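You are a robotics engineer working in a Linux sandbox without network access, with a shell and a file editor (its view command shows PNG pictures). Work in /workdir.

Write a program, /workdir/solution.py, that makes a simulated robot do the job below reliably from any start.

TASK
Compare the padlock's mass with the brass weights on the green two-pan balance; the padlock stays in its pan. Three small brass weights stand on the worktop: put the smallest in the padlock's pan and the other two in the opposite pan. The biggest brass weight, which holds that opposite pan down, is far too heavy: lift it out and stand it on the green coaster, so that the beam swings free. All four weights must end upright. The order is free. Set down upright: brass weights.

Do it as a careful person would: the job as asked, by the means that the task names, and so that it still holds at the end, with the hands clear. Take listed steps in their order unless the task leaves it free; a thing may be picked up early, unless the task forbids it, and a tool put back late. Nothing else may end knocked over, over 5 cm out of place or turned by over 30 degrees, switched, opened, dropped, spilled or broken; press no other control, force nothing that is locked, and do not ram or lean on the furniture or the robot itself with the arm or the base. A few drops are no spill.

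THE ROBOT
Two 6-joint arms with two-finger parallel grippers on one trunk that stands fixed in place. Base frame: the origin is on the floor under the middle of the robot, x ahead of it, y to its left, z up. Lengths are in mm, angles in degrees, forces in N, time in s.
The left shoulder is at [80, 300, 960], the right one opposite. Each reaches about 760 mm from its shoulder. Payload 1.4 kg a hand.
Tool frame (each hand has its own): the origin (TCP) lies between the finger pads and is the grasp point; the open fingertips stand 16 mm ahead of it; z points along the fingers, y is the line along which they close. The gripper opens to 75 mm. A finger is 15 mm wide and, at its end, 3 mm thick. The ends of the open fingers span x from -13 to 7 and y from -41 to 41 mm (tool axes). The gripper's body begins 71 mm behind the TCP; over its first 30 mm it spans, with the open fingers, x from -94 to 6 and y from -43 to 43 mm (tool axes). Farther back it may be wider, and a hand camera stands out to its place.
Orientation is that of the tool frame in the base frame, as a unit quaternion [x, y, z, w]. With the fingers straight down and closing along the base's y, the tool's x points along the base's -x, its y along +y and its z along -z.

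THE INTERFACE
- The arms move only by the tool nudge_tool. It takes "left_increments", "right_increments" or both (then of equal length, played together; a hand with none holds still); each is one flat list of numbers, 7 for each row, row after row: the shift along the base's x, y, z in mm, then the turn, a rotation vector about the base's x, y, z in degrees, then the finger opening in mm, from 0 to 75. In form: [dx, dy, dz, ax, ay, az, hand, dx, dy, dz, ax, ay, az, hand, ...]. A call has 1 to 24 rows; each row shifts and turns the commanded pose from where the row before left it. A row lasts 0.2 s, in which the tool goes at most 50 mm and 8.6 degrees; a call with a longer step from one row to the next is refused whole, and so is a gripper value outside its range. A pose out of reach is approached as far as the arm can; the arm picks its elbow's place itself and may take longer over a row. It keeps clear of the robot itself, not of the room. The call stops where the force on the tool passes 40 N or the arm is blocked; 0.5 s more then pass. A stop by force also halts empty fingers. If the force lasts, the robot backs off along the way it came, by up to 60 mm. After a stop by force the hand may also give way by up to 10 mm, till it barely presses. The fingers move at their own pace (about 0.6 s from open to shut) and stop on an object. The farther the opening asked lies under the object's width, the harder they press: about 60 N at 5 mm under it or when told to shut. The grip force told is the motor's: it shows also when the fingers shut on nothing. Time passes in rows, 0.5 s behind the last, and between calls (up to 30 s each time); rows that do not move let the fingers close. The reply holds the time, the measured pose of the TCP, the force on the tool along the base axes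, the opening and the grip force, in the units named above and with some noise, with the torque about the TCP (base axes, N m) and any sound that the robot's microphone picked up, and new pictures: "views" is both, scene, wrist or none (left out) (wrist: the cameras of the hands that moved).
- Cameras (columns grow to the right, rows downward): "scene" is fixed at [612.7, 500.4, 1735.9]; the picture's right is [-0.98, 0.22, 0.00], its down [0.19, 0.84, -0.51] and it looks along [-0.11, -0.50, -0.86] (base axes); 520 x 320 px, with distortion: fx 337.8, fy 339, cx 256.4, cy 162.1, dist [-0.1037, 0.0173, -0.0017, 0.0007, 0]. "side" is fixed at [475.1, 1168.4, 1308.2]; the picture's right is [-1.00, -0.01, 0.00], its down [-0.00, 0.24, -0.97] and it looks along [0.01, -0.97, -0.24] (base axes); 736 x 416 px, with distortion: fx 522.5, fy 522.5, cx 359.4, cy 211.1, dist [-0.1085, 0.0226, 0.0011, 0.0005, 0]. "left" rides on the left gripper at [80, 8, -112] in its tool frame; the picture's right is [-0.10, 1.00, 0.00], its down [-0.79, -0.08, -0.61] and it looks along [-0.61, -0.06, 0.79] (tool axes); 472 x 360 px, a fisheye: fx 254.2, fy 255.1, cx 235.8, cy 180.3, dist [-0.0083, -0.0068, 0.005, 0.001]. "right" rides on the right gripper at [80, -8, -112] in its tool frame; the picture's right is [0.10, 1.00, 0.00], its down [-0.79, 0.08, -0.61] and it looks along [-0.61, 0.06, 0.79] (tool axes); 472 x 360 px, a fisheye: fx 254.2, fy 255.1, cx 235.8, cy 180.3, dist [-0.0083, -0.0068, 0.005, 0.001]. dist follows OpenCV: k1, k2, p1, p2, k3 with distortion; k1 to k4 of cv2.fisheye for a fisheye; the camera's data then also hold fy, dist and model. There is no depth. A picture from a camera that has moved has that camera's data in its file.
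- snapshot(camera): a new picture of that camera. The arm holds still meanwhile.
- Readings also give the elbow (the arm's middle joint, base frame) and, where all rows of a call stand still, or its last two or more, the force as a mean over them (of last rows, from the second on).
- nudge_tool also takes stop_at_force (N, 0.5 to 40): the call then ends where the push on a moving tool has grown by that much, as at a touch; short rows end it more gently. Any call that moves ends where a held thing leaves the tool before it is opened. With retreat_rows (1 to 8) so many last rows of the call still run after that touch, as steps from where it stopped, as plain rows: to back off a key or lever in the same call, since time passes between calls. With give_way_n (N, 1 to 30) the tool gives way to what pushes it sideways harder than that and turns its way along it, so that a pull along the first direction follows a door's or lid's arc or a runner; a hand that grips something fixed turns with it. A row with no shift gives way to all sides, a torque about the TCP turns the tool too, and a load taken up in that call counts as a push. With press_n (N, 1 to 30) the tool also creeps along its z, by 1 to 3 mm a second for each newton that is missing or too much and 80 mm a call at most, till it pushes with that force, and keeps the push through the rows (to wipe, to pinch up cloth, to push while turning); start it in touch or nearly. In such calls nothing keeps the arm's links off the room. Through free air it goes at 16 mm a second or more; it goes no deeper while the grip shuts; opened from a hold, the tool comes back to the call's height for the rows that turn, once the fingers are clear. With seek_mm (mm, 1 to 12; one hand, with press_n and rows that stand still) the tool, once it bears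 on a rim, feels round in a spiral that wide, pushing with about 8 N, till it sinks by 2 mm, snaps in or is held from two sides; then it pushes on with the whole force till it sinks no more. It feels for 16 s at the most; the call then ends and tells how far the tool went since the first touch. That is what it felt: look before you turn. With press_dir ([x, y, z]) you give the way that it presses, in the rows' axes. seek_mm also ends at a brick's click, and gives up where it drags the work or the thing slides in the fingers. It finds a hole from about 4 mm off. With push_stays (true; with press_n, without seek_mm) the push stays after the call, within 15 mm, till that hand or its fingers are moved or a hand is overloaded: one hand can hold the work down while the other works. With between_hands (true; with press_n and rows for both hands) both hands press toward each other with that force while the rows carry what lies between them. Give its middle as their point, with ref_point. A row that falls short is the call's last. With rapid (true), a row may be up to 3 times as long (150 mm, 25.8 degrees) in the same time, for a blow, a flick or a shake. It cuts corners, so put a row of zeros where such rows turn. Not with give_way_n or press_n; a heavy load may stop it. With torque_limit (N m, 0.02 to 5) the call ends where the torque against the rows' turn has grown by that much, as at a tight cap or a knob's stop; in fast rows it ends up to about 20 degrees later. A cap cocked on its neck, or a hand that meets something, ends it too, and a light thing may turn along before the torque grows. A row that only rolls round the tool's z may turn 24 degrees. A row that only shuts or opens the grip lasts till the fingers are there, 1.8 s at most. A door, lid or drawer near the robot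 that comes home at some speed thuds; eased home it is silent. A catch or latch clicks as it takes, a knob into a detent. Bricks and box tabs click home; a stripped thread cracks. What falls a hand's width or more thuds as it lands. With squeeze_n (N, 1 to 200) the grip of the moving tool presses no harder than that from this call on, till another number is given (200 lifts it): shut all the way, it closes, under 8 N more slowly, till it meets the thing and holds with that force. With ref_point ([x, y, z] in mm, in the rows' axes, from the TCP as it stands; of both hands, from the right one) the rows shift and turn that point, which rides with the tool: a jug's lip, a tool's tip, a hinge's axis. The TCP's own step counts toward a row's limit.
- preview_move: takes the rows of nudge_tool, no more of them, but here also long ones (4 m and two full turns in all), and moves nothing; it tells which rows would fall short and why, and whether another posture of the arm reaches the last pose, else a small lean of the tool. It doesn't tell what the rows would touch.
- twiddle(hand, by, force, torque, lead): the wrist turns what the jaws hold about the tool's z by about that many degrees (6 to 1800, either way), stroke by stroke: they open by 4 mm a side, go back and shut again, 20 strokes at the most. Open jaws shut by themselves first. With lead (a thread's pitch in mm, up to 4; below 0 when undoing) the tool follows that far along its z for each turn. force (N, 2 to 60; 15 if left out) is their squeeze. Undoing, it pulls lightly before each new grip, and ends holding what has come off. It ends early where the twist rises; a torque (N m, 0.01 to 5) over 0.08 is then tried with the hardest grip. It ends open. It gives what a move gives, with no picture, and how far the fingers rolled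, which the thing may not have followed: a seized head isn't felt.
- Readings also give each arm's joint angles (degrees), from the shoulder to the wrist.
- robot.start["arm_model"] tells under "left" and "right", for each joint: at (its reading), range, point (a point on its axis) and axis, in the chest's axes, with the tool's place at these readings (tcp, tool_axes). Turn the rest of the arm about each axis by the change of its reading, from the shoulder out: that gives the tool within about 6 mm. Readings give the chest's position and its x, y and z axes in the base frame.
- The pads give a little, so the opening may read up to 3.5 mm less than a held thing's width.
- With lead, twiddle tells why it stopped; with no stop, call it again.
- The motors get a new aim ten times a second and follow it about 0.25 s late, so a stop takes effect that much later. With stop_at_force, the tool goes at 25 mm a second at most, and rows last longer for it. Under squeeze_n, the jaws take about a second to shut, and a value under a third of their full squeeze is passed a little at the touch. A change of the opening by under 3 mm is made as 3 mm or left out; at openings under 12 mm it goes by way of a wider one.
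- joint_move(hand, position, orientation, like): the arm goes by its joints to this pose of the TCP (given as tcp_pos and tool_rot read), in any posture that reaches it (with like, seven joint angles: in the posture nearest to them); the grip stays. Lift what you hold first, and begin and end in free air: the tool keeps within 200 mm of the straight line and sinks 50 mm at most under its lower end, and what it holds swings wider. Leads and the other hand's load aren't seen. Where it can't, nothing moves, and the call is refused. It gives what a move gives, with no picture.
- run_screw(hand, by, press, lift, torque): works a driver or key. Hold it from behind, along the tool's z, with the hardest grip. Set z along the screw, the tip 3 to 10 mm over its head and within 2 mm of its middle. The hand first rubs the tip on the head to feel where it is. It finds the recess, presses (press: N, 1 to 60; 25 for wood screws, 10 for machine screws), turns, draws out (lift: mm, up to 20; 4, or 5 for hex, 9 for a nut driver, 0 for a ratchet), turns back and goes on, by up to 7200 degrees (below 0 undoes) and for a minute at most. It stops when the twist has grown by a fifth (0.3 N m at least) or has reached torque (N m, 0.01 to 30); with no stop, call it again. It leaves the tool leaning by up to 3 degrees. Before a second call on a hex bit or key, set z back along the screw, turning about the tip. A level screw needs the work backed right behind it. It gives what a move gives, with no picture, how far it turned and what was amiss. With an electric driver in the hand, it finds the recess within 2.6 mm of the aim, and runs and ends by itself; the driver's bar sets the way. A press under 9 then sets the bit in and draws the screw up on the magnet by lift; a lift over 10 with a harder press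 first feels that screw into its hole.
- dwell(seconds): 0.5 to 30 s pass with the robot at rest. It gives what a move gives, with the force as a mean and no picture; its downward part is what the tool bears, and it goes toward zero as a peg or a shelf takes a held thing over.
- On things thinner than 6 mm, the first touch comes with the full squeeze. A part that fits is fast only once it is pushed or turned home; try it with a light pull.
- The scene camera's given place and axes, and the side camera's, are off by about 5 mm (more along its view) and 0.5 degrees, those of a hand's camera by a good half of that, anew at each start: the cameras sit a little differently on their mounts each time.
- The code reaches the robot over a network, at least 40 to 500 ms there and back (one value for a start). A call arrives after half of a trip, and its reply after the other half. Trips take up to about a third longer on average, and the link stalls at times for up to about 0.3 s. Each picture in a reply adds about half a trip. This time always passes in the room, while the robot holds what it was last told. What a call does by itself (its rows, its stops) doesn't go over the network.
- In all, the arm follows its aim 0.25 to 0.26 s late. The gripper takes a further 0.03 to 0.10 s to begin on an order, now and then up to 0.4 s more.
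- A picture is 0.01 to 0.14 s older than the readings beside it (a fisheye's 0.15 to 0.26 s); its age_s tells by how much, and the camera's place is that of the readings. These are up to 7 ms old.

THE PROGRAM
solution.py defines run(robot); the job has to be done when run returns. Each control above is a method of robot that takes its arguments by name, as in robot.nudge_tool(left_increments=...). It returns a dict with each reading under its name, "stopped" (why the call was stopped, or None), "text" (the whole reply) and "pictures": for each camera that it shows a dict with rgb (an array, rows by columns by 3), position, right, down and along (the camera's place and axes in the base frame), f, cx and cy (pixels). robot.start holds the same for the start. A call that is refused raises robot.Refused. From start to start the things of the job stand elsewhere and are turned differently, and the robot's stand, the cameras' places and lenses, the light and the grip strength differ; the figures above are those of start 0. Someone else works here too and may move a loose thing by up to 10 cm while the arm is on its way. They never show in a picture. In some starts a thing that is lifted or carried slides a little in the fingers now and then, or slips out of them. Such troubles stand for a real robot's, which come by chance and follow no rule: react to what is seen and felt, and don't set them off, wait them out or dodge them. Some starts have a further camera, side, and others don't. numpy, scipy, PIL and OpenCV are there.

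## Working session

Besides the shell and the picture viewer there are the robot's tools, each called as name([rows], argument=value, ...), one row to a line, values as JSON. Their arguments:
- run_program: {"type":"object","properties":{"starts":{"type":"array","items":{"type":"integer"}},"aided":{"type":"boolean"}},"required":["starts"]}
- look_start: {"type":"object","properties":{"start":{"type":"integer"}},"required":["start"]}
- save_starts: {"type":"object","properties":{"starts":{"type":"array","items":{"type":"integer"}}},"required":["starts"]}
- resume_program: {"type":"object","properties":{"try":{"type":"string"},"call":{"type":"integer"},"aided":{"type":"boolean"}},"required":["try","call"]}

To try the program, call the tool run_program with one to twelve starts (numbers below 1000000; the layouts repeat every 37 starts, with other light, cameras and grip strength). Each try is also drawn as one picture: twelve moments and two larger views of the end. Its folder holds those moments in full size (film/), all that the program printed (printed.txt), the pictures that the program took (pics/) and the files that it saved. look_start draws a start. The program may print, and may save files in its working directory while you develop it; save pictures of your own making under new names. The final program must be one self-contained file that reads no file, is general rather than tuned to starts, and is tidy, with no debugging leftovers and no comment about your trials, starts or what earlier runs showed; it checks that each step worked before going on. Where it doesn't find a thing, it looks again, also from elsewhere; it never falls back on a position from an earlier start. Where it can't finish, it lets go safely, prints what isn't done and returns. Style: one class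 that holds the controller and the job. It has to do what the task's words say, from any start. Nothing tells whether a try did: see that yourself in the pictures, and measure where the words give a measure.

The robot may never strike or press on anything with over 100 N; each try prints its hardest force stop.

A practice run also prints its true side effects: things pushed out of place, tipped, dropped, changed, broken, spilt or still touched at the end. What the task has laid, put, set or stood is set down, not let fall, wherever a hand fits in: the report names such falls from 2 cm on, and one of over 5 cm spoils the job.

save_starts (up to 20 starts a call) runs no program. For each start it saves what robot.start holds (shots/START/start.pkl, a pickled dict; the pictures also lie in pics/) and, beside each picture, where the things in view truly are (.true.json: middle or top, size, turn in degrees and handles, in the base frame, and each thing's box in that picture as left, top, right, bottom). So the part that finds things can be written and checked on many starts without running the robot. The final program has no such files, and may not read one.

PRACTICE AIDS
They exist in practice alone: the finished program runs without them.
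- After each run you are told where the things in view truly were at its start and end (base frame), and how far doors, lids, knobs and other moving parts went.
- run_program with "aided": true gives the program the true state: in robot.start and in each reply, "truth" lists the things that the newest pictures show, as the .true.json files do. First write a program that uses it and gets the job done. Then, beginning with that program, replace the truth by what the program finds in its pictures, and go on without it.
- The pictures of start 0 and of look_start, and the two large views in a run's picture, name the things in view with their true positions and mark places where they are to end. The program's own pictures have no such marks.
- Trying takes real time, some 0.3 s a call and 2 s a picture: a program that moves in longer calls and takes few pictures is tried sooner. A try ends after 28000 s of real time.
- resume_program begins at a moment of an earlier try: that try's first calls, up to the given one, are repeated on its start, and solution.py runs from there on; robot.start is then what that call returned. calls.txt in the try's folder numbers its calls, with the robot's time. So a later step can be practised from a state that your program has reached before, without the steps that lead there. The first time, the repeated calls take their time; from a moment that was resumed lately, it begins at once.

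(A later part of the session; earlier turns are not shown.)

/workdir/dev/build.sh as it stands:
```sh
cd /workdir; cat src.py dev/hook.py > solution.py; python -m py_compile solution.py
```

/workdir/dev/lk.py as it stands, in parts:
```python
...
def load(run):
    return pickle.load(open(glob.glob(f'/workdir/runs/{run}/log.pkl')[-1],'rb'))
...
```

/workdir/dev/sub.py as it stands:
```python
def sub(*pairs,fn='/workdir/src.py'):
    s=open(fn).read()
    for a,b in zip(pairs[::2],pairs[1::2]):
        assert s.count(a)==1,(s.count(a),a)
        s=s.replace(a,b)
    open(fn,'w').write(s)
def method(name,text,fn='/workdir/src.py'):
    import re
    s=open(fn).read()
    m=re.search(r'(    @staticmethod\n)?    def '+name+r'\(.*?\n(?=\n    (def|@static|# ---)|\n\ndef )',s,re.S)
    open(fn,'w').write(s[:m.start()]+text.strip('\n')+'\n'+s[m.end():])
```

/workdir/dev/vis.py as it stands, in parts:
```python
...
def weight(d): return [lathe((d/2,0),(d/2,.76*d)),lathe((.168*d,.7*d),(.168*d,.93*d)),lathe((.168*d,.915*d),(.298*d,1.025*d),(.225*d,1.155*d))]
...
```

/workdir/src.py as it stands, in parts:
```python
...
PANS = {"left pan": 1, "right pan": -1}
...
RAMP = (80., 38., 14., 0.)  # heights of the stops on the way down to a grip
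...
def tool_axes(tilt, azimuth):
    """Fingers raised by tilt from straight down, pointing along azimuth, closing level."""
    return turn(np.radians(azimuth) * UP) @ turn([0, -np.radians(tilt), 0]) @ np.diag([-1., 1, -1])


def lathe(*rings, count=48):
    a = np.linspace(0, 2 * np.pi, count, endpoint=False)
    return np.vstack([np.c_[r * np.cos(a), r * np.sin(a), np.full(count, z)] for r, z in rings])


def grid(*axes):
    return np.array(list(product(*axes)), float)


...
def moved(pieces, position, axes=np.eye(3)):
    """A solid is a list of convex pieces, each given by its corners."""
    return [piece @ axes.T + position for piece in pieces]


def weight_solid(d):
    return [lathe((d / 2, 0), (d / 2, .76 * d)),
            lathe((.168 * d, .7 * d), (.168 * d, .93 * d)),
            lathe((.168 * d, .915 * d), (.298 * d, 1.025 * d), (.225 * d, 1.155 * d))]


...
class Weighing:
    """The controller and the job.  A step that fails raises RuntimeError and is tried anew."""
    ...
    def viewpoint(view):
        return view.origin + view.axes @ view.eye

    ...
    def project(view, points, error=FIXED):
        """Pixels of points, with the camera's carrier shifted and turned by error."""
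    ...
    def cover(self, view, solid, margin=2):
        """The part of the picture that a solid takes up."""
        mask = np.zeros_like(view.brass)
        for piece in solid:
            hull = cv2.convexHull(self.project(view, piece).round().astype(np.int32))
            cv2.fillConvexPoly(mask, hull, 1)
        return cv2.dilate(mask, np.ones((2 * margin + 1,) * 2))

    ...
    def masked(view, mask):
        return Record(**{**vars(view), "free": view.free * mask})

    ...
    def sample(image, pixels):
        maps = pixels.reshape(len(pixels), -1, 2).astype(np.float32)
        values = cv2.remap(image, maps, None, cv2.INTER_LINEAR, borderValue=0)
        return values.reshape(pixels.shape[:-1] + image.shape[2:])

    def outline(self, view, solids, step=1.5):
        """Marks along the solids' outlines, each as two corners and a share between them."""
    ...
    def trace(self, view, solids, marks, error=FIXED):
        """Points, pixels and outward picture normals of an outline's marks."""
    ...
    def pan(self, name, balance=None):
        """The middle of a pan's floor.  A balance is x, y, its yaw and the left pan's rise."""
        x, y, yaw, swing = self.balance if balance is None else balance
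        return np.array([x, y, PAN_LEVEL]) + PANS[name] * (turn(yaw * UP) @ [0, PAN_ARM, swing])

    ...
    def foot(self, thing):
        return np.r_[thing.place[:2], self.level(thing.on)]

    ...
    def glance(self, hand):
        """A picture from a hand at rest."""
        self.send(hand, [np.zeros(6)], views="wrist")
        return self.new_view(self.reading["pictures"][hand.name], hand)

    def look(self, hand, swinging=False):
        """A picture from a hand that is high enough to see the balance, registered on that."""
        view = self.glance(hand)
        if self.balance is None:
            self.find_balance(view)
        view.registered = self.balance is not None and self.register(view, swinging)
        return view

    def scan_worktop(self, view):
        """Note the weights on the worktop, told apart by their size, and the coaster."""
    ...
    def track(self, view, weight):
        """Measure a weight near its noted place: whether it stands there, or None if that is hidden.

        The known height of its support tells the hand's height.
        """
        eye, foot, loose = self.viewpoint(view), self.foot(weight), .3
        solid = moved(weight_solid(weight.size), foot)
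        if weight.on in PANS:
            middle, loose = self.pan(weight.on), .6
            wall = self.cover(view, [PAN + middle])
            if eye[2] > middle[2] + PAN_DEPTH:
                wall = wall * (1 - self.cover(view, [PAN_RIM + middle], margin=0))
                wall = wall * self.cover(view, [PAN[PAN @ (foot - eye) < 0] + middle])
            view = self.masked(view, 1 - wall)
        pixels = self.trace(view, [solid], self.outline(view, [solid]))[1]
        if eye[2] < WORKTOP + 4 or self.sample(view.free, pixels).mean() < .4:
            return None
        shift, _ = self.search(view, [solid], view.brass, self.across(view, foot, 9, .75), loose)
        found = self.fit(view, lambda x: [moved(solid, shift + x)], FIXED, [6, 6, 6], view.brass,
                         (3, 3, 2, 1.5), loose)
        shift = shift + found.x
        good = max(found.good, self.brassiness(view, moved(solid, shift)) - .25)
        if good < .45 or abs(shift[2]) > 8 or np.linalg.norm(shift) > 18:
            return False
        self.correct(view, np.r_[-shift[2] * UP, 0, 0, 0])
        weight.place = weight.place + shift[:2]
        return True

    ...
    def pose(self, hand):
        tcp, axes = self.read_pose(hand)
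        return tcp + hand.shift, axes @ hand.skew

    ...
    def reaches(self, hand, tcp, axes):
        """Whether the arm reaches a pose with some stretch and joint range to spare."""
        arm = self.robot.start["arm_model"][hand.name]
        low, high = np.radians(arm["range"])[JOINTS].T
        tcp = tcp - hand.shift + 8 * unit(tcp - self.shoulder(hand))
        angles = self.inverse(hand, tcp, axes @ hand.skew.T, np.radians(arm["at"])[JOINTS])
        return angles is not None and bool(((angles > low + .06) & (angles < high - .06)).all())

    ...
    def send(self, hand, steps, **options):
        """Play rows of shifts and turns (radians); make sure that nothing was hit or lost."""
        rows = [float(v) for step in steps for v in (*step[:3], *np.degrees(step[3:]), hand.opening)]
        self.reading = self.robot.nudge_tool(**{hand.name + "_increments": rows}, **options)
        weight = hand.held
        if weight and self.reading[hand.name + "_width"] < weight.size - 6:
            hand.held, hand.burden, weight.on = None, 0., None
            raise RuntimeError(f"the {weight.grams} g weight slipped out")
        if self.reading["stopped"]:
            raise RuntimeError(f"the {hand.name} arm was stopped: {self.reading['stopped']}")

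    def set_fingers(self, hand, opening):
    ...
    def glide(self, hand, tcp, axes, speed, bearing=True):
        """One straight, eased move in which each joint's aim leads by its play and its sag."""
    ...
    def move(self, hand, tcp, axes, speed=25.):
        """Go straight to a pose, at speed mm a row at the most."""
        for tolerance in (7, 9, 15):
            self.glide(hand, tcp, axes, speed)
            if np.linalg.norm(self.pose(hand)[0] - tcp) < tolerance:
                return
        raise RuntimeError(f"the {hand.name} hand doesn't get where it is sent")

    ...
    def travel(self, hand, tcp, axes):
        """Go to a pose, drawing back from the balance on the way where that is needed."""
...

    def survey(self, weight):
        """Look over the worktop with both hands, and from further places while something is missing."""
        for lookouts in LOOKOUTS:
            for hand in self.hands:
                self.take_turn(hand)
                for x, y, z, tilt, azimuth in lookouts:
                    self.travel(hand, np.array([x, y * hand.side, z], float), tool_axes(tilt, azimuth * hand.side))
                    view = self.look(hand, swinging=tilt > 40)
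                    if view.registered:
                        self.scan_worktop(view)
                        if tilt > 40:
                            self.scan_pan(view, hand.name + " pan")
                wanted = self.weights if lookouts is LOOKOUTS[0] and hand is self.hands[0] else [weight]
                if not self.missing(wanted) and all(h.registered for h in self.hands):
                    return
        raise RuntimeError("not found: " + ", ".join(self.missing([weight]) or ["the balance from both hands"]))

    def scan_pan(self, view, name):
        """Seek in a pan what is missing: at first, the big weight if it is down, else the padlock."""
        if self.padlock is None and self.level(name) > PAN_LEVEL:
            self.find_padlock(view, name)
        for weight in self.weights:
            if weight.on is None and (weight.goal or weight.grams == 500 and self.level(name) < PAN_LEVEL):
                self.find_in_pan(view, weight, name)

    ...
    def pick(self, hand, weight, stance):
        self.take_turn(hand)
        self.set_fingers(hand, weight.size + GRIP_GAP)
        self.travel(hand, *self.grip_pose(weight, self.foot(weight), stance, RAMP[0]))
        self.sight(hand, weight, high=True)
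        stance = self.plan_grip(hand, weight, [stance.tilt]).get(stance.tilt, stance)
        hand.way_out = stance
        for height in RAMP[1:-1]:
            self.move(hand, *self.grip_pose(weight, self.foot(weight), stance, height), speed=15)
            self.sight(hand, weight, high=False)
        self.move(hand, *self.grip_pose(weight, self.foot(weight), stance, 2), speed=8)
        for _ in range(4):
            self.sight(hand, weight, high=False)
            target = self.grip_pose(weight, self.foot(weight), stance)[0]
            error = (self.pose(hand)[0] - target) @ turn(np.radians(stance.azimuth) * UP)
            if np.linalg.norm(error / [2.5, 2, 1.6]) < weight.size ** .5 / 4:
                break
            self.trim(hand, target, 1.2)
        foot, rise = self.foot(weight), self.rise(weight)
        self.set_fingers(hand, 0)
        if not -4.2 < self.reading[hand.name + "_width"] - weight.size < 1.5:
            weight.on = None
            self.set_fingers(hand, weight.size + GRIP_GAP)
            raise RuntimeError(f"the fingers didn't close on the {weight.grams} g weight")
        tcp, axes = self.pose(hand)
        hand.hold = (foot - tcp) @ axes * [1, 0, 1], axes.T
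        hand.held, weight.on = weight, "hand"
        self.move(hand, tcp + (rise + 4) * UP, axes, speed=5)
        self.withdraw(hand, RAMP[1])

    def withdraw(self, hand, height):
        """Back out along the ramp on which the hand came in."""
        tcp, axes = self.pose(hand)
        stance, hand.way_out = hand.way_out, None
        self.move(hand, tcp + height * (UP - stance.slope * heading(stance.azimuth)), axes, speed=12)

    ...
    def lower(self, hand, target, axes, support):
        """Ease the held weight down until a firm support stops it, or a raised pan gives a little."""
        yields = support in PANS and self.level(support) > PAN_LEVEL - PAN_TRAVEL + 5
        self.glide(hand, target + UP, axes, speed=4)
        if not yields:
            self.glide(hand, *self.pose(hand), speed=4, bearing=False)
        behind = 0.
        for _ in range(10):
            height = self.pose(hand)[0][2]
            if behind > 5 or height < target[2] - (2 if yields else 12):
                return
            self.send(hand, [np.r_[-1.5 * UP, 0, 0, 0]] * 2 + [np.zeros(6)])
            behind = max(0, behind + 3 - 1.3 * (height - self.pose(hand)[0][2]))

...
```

View /workdir/dev/m.png

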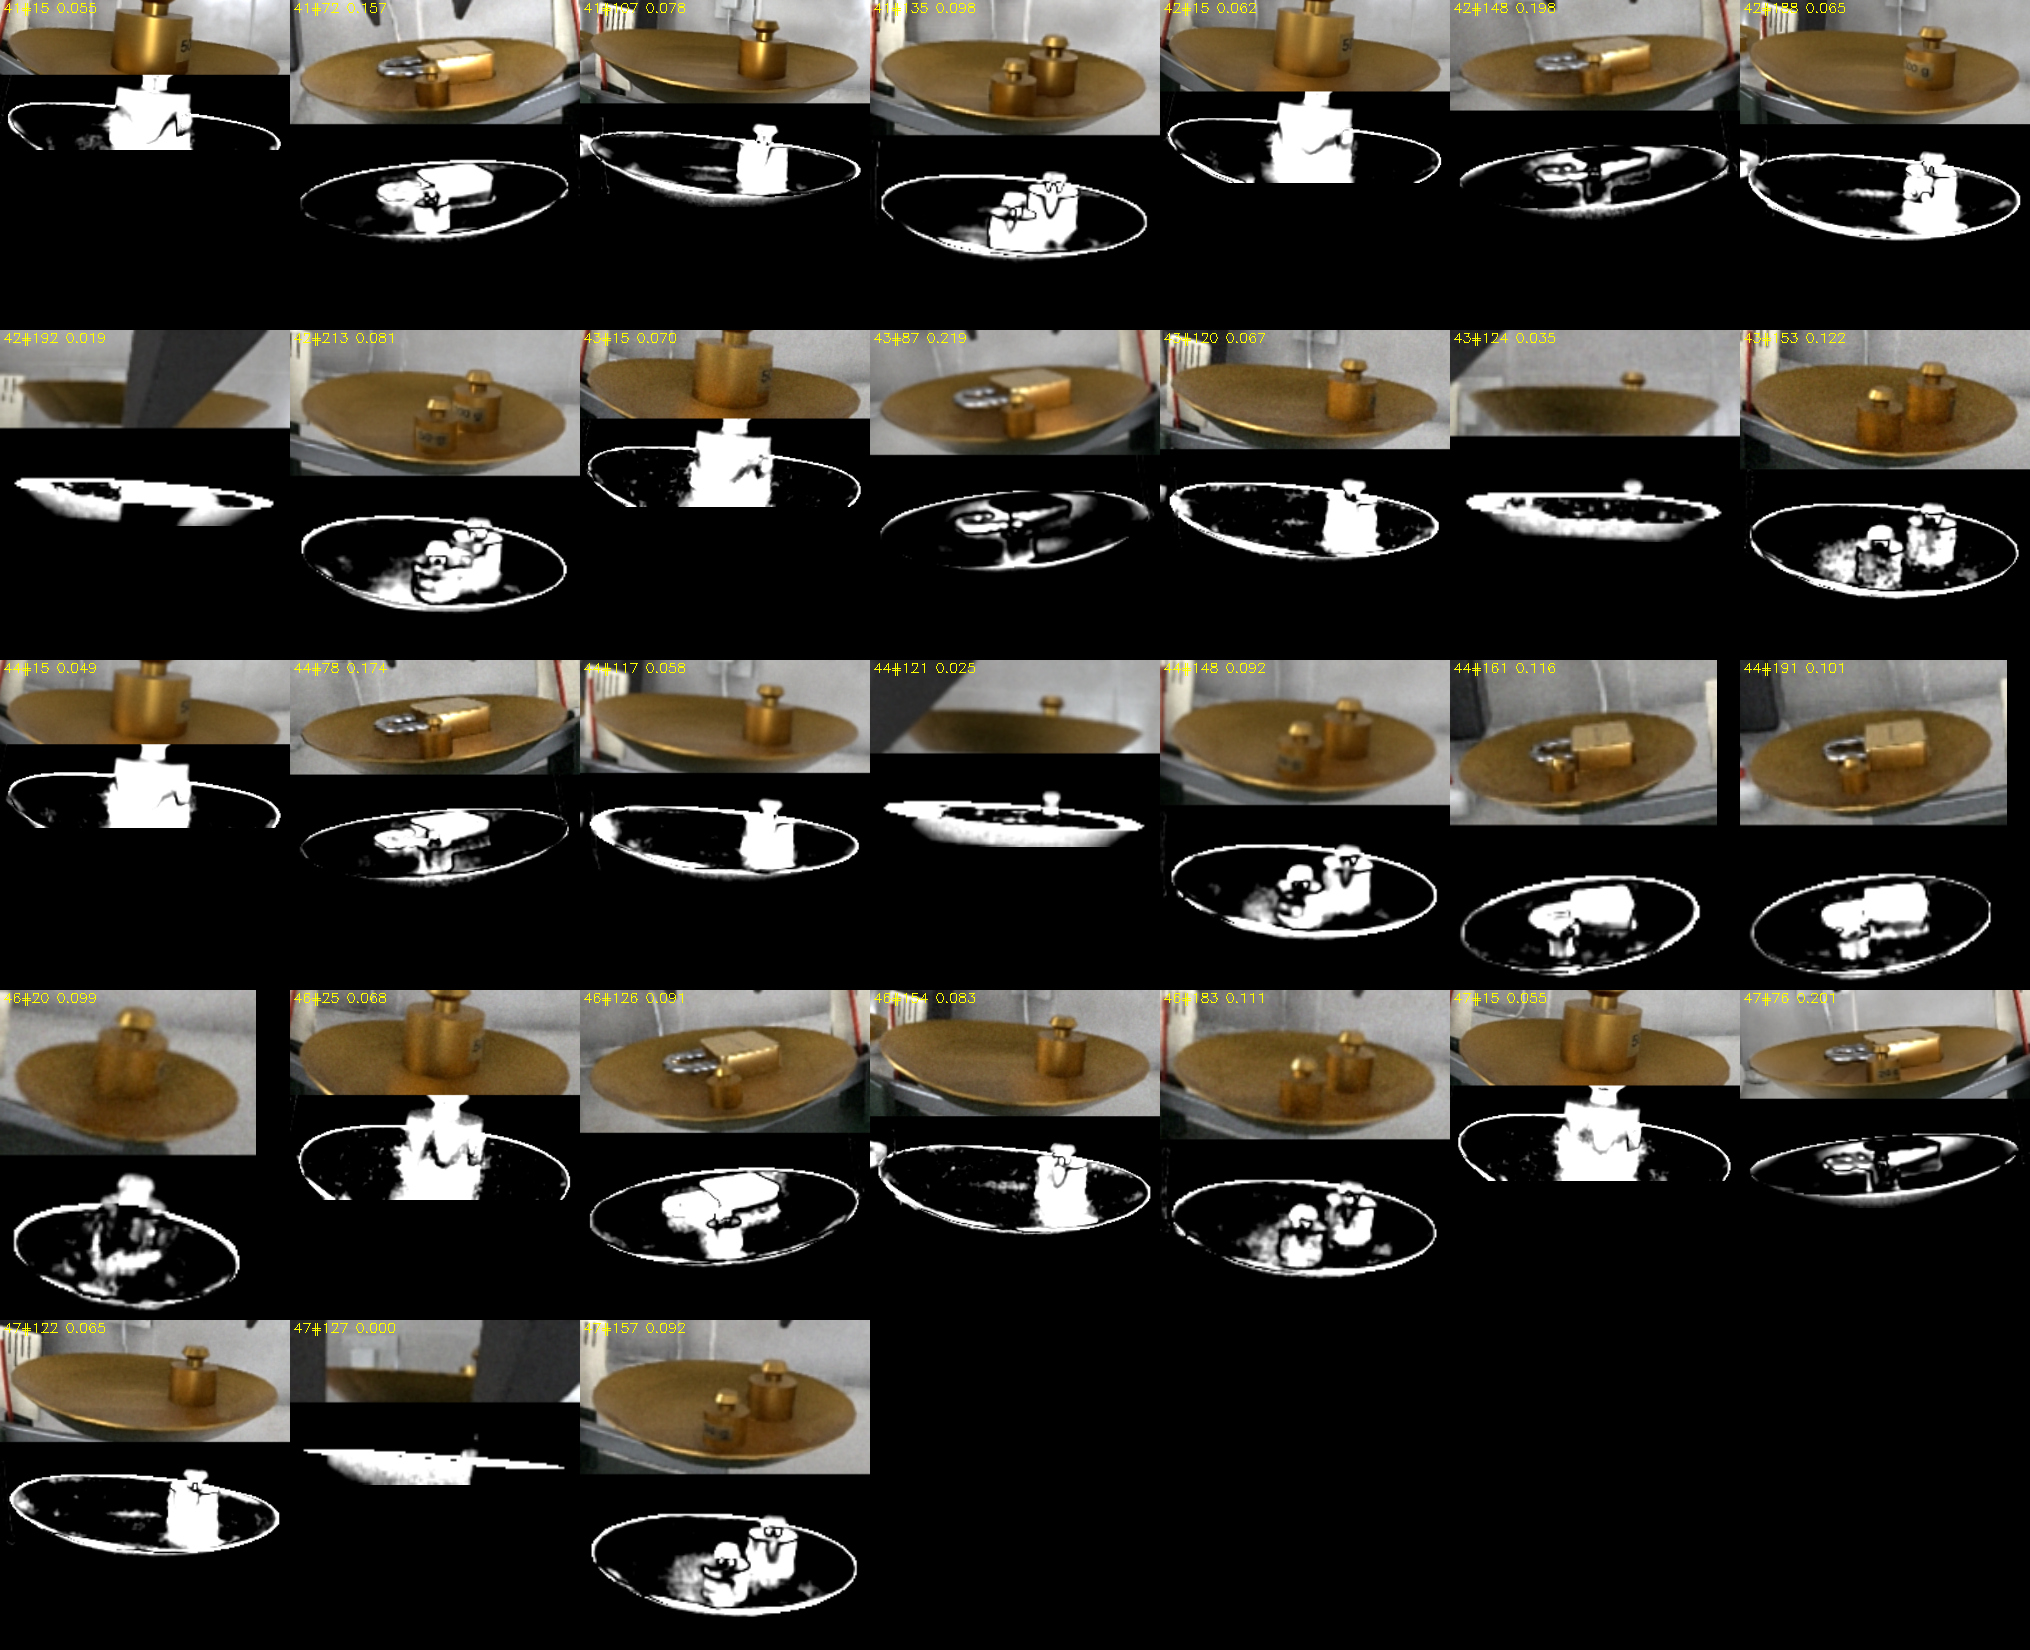

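```bash
cd /workdir; cat > dev/pan3.py <<'E'
import sys; sys.path.insert(0,'/workdir/dev')
from lk import *
data=pickle.load(open('/workdir/dev/pan.pkl','rb'))
def mk(d):
    j=Weighing.__new__(Weighing);vars(j).update(d[3]);return j
def grain(v,sig,m0):
    im=cv2.GaussianBlur(v.rgb,(0,0),sig)
    gy,gx=np.gradient(im,axis=(0,1))
    T=np.dstack([(gx*gx-gy*gy).sum(2),2*(gx*gy).sum(2)])
    return (T/((gx*gx+gy*gy).sum(2)+m0**2)[...,None]).astype(np.float32)
def score(j,v,G,solids,shifts):
    pts,_,n=j.trace(v,solids,j.outline(v,solids,1.5))
    px=j.project(v,pts[:,None]+shifts)
    n2=np.c_[n[:,0]**2-n[:,1]**2,2*n[:,0]*n[:,1]]
    fr=j.sample(v.free,px)
    return ((j.sample(G,px)*n2[:,None]).sum(2)*fr).sum(0)/np.maximum(fr.sum(0),.7*len(pts))
def wallmask(j,v,name):
    eye=j.viewpoint(v);middle=j.pan(name);wall=j.cover(v,[PAN+middle])
    if eye[2]>middle[2]+PAN_DEPTH:
        wall=wall*(1-j.cover(v,[PAN_RIM+middle],margin=0))*j.cover(v,[PAN[PAN@(middle-eye)<0]+middle])
    return j.masked(v,1-wall)
for sig,m0,inner in ((.8,2,0),(1.1,1.5,0),(1.1,3,0),(1.1,1.5,1),(1.5,1.5,1)):
  P=[];Ng=[]
  for d in data:
    j=mk(d);name=d[5];v=wallmask(j,d[4],name);mid=j.pan(name)
    if j.viewpoint(v)[2]<mid[2]+25: continue
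    G=grain(v,sig,m0)
    for g in ((20,) if name[0]=='l' else (500,100,50)):
        sz=DIAMETERS[g];room=PAN_FLOOR+6-sz/2;st=np.arange(-room,room,1.);sh=grid(st,st,[0]);sh=sh[np.linalg.norm(sh,axis=1)<room]
        sol=moved(weight_solid(sz),mid)
        sols=[sol]+([[lathe((sz/2,.76*sz))+mid]] if inner else [])
        s=score(j,v,G,sols,sh)
        if str(g) in d[6]:
            near=np.linalg.norm((sh+mid)[:,:2]-d[6][str(g)][:2],axis=1)<8
            P.append((round(s[near].max(),2),round(s[np.linalg.norm((sh+mid)[:,:2]-d[6][str(g)][:2],axis=1)>15].max(),2),g,d[0][-2:],d[1]))
        else: Ng.append((round(s.max(),2),g,d[0][-2:],d[1]))
  print(sig,m0,inner,'\n P',' '.join(f'{a}/{b}({g})' for a,b,g,*_ in sorted(P)),'\n N',' '.join(f'{a}({g})' for a,g,*_ in sorted(Ng)[::-1][:20]))
E
time python dev/pan3.py
```

```text
0.8 2 0 
 P 0.16/0.5(100) 0.19/0.59(100) 0.2/0.43(50) 0.2/0.58(50) 0.23/0.6(500) 0.3/0.37(100) 0.32/0.73(500) 0.35/0.35(100) 0.35/0.39(20) 0.36/0.46(20) 0.39/0.33(100) 0.41/0.33(20) 0.42/0.31(20) 0.42/0.57(20) 0.44/0.45(20) 0.48/0.48(50) 0.49/0.52(50) 0.5/0.35(20) 0.5/0.48(100) 0.51/0.38(20) 0.51/0.61(50) 0.55/0.34(500) 0.56/0.47(500) 0.56/0.65(50) 0.59/0.52(100) 0.6/0.3(100) 0.6/0.32(100) 0.61/0.37(100) 0.65/0.61(500) 0.67/0.3(100) 0.71/0.2(500) 0.71/0.47(100) 0.76/0.37(500) 
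 N 0.57(50) 0.55(50) 0.52(50) 0.51(20) 0.44(50) 0.44(50) 0.42(50) 0.4(100) 0.4(50) 0.37(100) 0.37(100) 0.36(100) 0.35(100) 0.35(100) 0.34(20) 0.33(500) 0.33(100) 0.32(50) 0.31(500) 0.31(50)
1.1 1.5 0 
 P 0.16/0.56(100) 0.2/0.44(50) 0.23/0.6(50) 0.24/0.62(100) 0.24/0.67(500) 0.33/0.38(20) 0.33/0.45(100) 0.33/0.77(500) 0.35/0.45(20) 0.37/0.38(100) 0.39/0.36(20) 0.4/0.35(100) 0.42/0.34(20) 0.42/0.59(20) 0.43/0.55(20) 0.5/0.38(20) 0.52/0.36(20) 0.54/0.51(100) 0.55/0.37(500) 0.55/0.53(50) 0.56/0.63(50) 0.57/0.51(50) 0.59/0.37(100) 0.59/0.66(50) 0.6/0.53(100) 0.61/0.4(100) 0.62/0.35(100) 0.62/0.52(500) 0.67/0.29(100) 0.71/0.46(100) 0.72/0.64(500) 0.74/0.25(500) 0.77/0.43(500) 
 N 0.6(50) 0.58(50) 0.53(50) 0.5(20) 0.45(50) 0.43(50) 0.42(50) 0.42(50) 0.41(100) 0.41(100) 0.4(100) 0.4(100) 0.39(100) 0.37(100) 0.37(50) 0.36(500) 0.34(100) 0.34(50) 0.34(20) 0.33(50)
1.1 3 0 
 P 0.16/0.5(100) 0.17/0.55(100) 0.18/0.41(50) 0.19/0.55(50) 0.23/0.61(500) 0.28/0.36(100) 0.28/0.68(500) 0.3/0.44(20) 0.33/0.35(100) 0.33/0.38(20) 0.34/0.51(20) 0.35/0.3(100) 0.36/0.36(20) 0.38/0.56(20) 0.41/0.31(20) 0.44/0.33(20) 0.48/0.36(20) 0.48/0.56(50) 0.49/0.3(500) 0.49/0.47(100) 0.51/0.46(50) 0.51/0.48(50) 0.54/0.31(100) 0.54/0.44(500) 0.54/0.5(100) 0.54/0.61(50) 0.55/0.33(100) 0.58/0.31(100) 0.62/0.28(100) 0.65/0.42(100) 0.66/0.56(500) 0.67/0.23(500) 0.7/0.36(500) 
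 N 0.53(50) 0.51(50) 0.49(50) 0.48(20) 0.4(50) 0.38(50) 0.37(50) 0.36(100) 0.34(20) 0.33(500) 0.33(100) 0.33(100) 0.32(50) 0.31(500) 0.31(100) 0.3(500) 0.3(100) 0.3(100) 0.3(50) 0.29(20)
1.1 1.5 1 
 P 0.23/0.45(50) 0.27/0.35(50) 0.28/0.48(100) 0.28/0.53(20) 0.3/0.44(100) 0.32/0.55(500) 0.33/0.43(20) 0.34/0.65(500) 0.35/0.45(20) 0.37/0.31(100) 0.37/0.5(20) 0.38/0.42(50) 0.39/0.36(100) 0.42/0.51(100) 0.43/0.47(20) 0.44/0.33(100) 0.45/0.47(20) 0.5/0.46(20) 0.52/0.35(20) 0.54/0.45(50) 0.55/0.34(50) 0.55/0.42(50) 0.55/0.49(100) 0.57/0.31(500) 0.59/0.3(100) 0.59/0.35(100) 0.59/0.44(500) 0.6/0.35(100) 0.6/0.38(100) 0.65/0.31(100) 0.65/0.56(500) 0.68/0.18(500) 0.69/0.34(500) 
 N 0.58(20) 0.54(20) 0.48(20) 0.47(50) 0.45(20) 0.42(50) 0.42(50) 0.41(50) 0.4(100) 0.4(50) 0.38(50) 0.37(50) 0.35(500) 0.33(100) 0.33(50) 0.32(100) 0.31(100) 0.31(50) 0.31(50) 0.29(500)
1.5 1.5 1 
 P 0.24/0.48(50) 0.27/0.48(100) 0.28/0.36(50) 0.29/0.53(20) 0.32/0.53(20) 0.33/0.33(100) 0.33/0.46(100) 0.34/0.44(20) 0.34/0.44(20) 0.34/0.56(500) 0.34/0.64(500) 0.41/0.4(100) 0.41/0.52(100) 0.42/0.36(100) 0.44/0.42(20) 0.45/0.42(50) 0.46/0.45(20) 0.47/0.47(20) 0.49/0.46(100) 0.51/0.33(20) 0.51/0.48(50) 0.52/0.34(500) 0.53/0.37(100) 0.54/0.42(50) 0.55/0.33(100) 0.55/0.37(50) 0.57/0.3(100) 0.58/0.39(100) 0.6/0.3(100) 0.6/0.47(500) 0.66/0.19(500) 0.66/0.35(500) 0.66/0.53(500) 
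 N 0.58(20) 0.52(20) 0.49(20) 0.46(50) 0.44(20) 0.42(50) 0.42(50) 0.42(50) 0.41(100) 0.4(50) 0.39(500) 0.38(50) 0.36(50) 0.34(50) 0.33(50) 0.32(500) 0.32(100) 0.32(100) 0.31(100) 0.3(50)
real	0m30.350s
user	0m28.459s
sys	0m2.916s
```

```bash
cd /workdir; python - <<'E'
import pickle,glob
for r in ('009_start42','009_start46'):
    _,_,S=pickle.load(open(f'runs/{r}/sends.pkl','rb'))
    for s in S:
        if s[3]['stopped']: print(r,s[0],repr(s[3]['stopped']),'|',s[3]['text'][:420],'\n')
E
ls runs/009_start42; cat runs/009_start42/printed.txt
```

```text
009_start42 39 'stopped in row 6 (right hand): the arm was blocked; the commanded pose is now the measured one' | t: 79.9
left_tcp_pos: [383.7, 350.2, 1035.1]
left_tool_rot: [-0.066, 0.963, 0.027, 0.261]
left_force: [-0.5, 0.1, 0.9]
left_mean force: [1.15, -0.23, 1.09]
left_torque: [-0.01, -0.01, 0.02]
left_width: 75.0
left_finger_force: 0.1
left_joint angles: [-8.3, -5.4, 0.0, 99.7, 55.3, 90.9, -0.7]
left_elbow: [55.0, 299.0, 1222.9]
right_tcp_pos: [540.9, 252.2, 939.4]
right_tool_rot: [-0.285, 0.754, 0.195, 0.559]
right_force: 

009_start42 41 'stopped in row 9 (right hand): the arm was blocked; the commanded pose is now the measured one' | t: 86.0
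left_tcp_pos: [383.7, 350.2, 1035.0]
left_tool_rot: [-0.066, 0.963, 0.027, 0.261]
left_force: [0.2, 0.1, 0.6]
left_mean force: [-0.17, -0.12, 0.39]
left_torque: [-0.03, 0.0, 0.03]
left_width: 75.0
left_finger_force: 0.0
left_joint angles: [-8.3, -5.4, 0.0, 99.7, 55.3, 90.8, -0.7]
left_elbow: [55.0, 299.0, 1222.9]
right_tcp_pos: [504.3, 222.5, 964.9]
right_tool_rot: [-0.306, 0.788, 0.17, 0.507]
right_force: [0 

009_start46 34 'stopped in row 6 (right hand): the arm was blocked; the commanded pose is now the measured one' | t: 73.3
left_tcp_pos: [373.0, 337.7, 1050.3]
left_tool_rot: [-0.067, 0.946, 0.019, 0.315]
left_force: [-0.3, -0.1, 0.4]
left_mean force: [1.63, -0.58, 1.35]
left_torque: [0.0, 0.02, -0.01]
left_width: 75.0
left_finger_force: 0.1
left_joint angles: [-6.8, -13.2, 0.0, 105.1, 51.3, 90.3, 1.2]
left_elbow: [20.0, 295.0, 1216.9]
right_tcp_pos: [686.8, -100.9, 1032.5]
right_tool_rot: [-0.051, 0.854, 0.023, 0.518]
right_forc 

calls.txt
film
film.png
log.pkl
log.txt
pics
printed.txt
sends.pkl
solution.py
Trouble: the right arm was stopped: stopped in row 6 (right hand): the arm was blocked; the commanded pose is now the measured one.
Trouble: the right arm was stopped: stopped in row 9 (right hand): the arm was blocked; the commanded pose is now the measured one.
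Trouble: the 20 g weight is not where it was.
Trouble: the 20 g weight doesn't stand where it was put.
Trouble: a pose is out of the left arm's reach.
Trouble: a pose is out of the left arm's reach.
```

```bash
cd /workdir; cp src.py dev/src_v2.py; python - <<'E'
import sys; sys.path.insert(0,'dev')
from sub import *
sub('''        if self.reading["stopped"]:
            raise RuntimeError(f"the {hand.name} arm was stopped: {self.reading['stopped']}")
''','''        stopped = self.reading["stopped"]
        sagged = stopped and "blocked" in stopped and weight and weight.grams == 500
        if stopped and not sagged:
            raise RuntimeError(f"the {hand.name} arm was {stopped}")
''',
'''        if not yields:
            self.glide(hand, *self.pose(hand), speed=4, bearing=False)''','''        if not yields and not self.reading["stopped"]:
            self.glide(hand, *self.pose(hand), speed=4, bearing=False)''',
'''        for tolerance in (7, 9, 15):
            self.glide(hand, tcp, axes, speed)
            if np.linalg.norm(self.pose(hand)[0] - tcp) < tolerance:''','''        for tolerance in (7, 9, 15, 15):
            self.glide(hand, tcp, axes, speed)
            if np.linalg.norm(self.pose(hand)[0] - tcp) < tolerance and not self.reading["stopped"]:''',
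'''        if good < .45 or abs(shift[2]) > 8 or np.linalg.norm(shift) > 18:''','''        if good < enough or abs(shift[2]) > 8 or np.linalg.norm(shift) > 18:''',
'''        eye, foot, loose = self.viewpoint(view), self.foot(weight), .3
''','''        eye, foot, loose, enough = self.viewpoint(view), self.foot(weight), .3, .45
''',
'''            middle, loose = self.pan(weight.on), .6
''','''            middle, loose, enough = self.pan(weight.on), .6, .33
''',
'''                for x, y, z, tilt, azimuth in lookouts:
                    self.travel(hand, np.array([x, y * hand.side, z], float), tool_axes(tilt, azimuth * hand.side))
                    view = self.look(hand, swinging=tilt > 40)
                    if view.registered:
                        self.scan_worktop(view)
                        if tilt > 40:
                            self.scan_pan(view, hand.name + " pan")
''','''                for lookout, over_pan in zip(lookouts, (True, False)):
                    view = self.look_from(hand, lookout)
                    if view.registered:
                        self.scan_worktop(view)
                        if over_pan:
                            self.scan_pan(view, hand.name + " pan")
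''',
'''    def survey(self, weight):''','''    def look_from(self, hand, lookout):
        """Take a registered picture from a lookout, or from as near to it as the arm reaches."""
        x, y, z, tilt, azimuth = lookout
        tcp, axes = np.array([x, y * hand.side, z], float), tool_axes(tilt, azimuth * hand.side)
        lower = (tcp - step * np.array([1, 0, 1]) for step in range(0, 50, 8))
        self.travel(hand, next((point for point in lower if self.reaches(hand, point, axes)), tcp), axes)
        return self.look(hand, swinging=tilt > 40)

    def survey(self, weight):''',
'''        self.withdraw(hand, RAMP[1])
        if self.track(self.look(hand, True) if support in PANS else self.glance(hand), weight) is False:
            weight.on = None
            raise RuntimeError(f"the {weight.grams} g weight doesn't stand where it was put")
''','''        for height in (RAMP[1], 16, 16):
            hand.way_out = stance
            self.withdraw(hand, height)
            if self.track(self.look(hand, True) if support in PANS else self.glance(hand), weight):
                return
        weight.on = None
        raise RuntimeError(f"the {weight.grams} g weight doesn't stand where it was put")
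''')
E
sh dev/build.sh; echo ok
```

```text
ok
```

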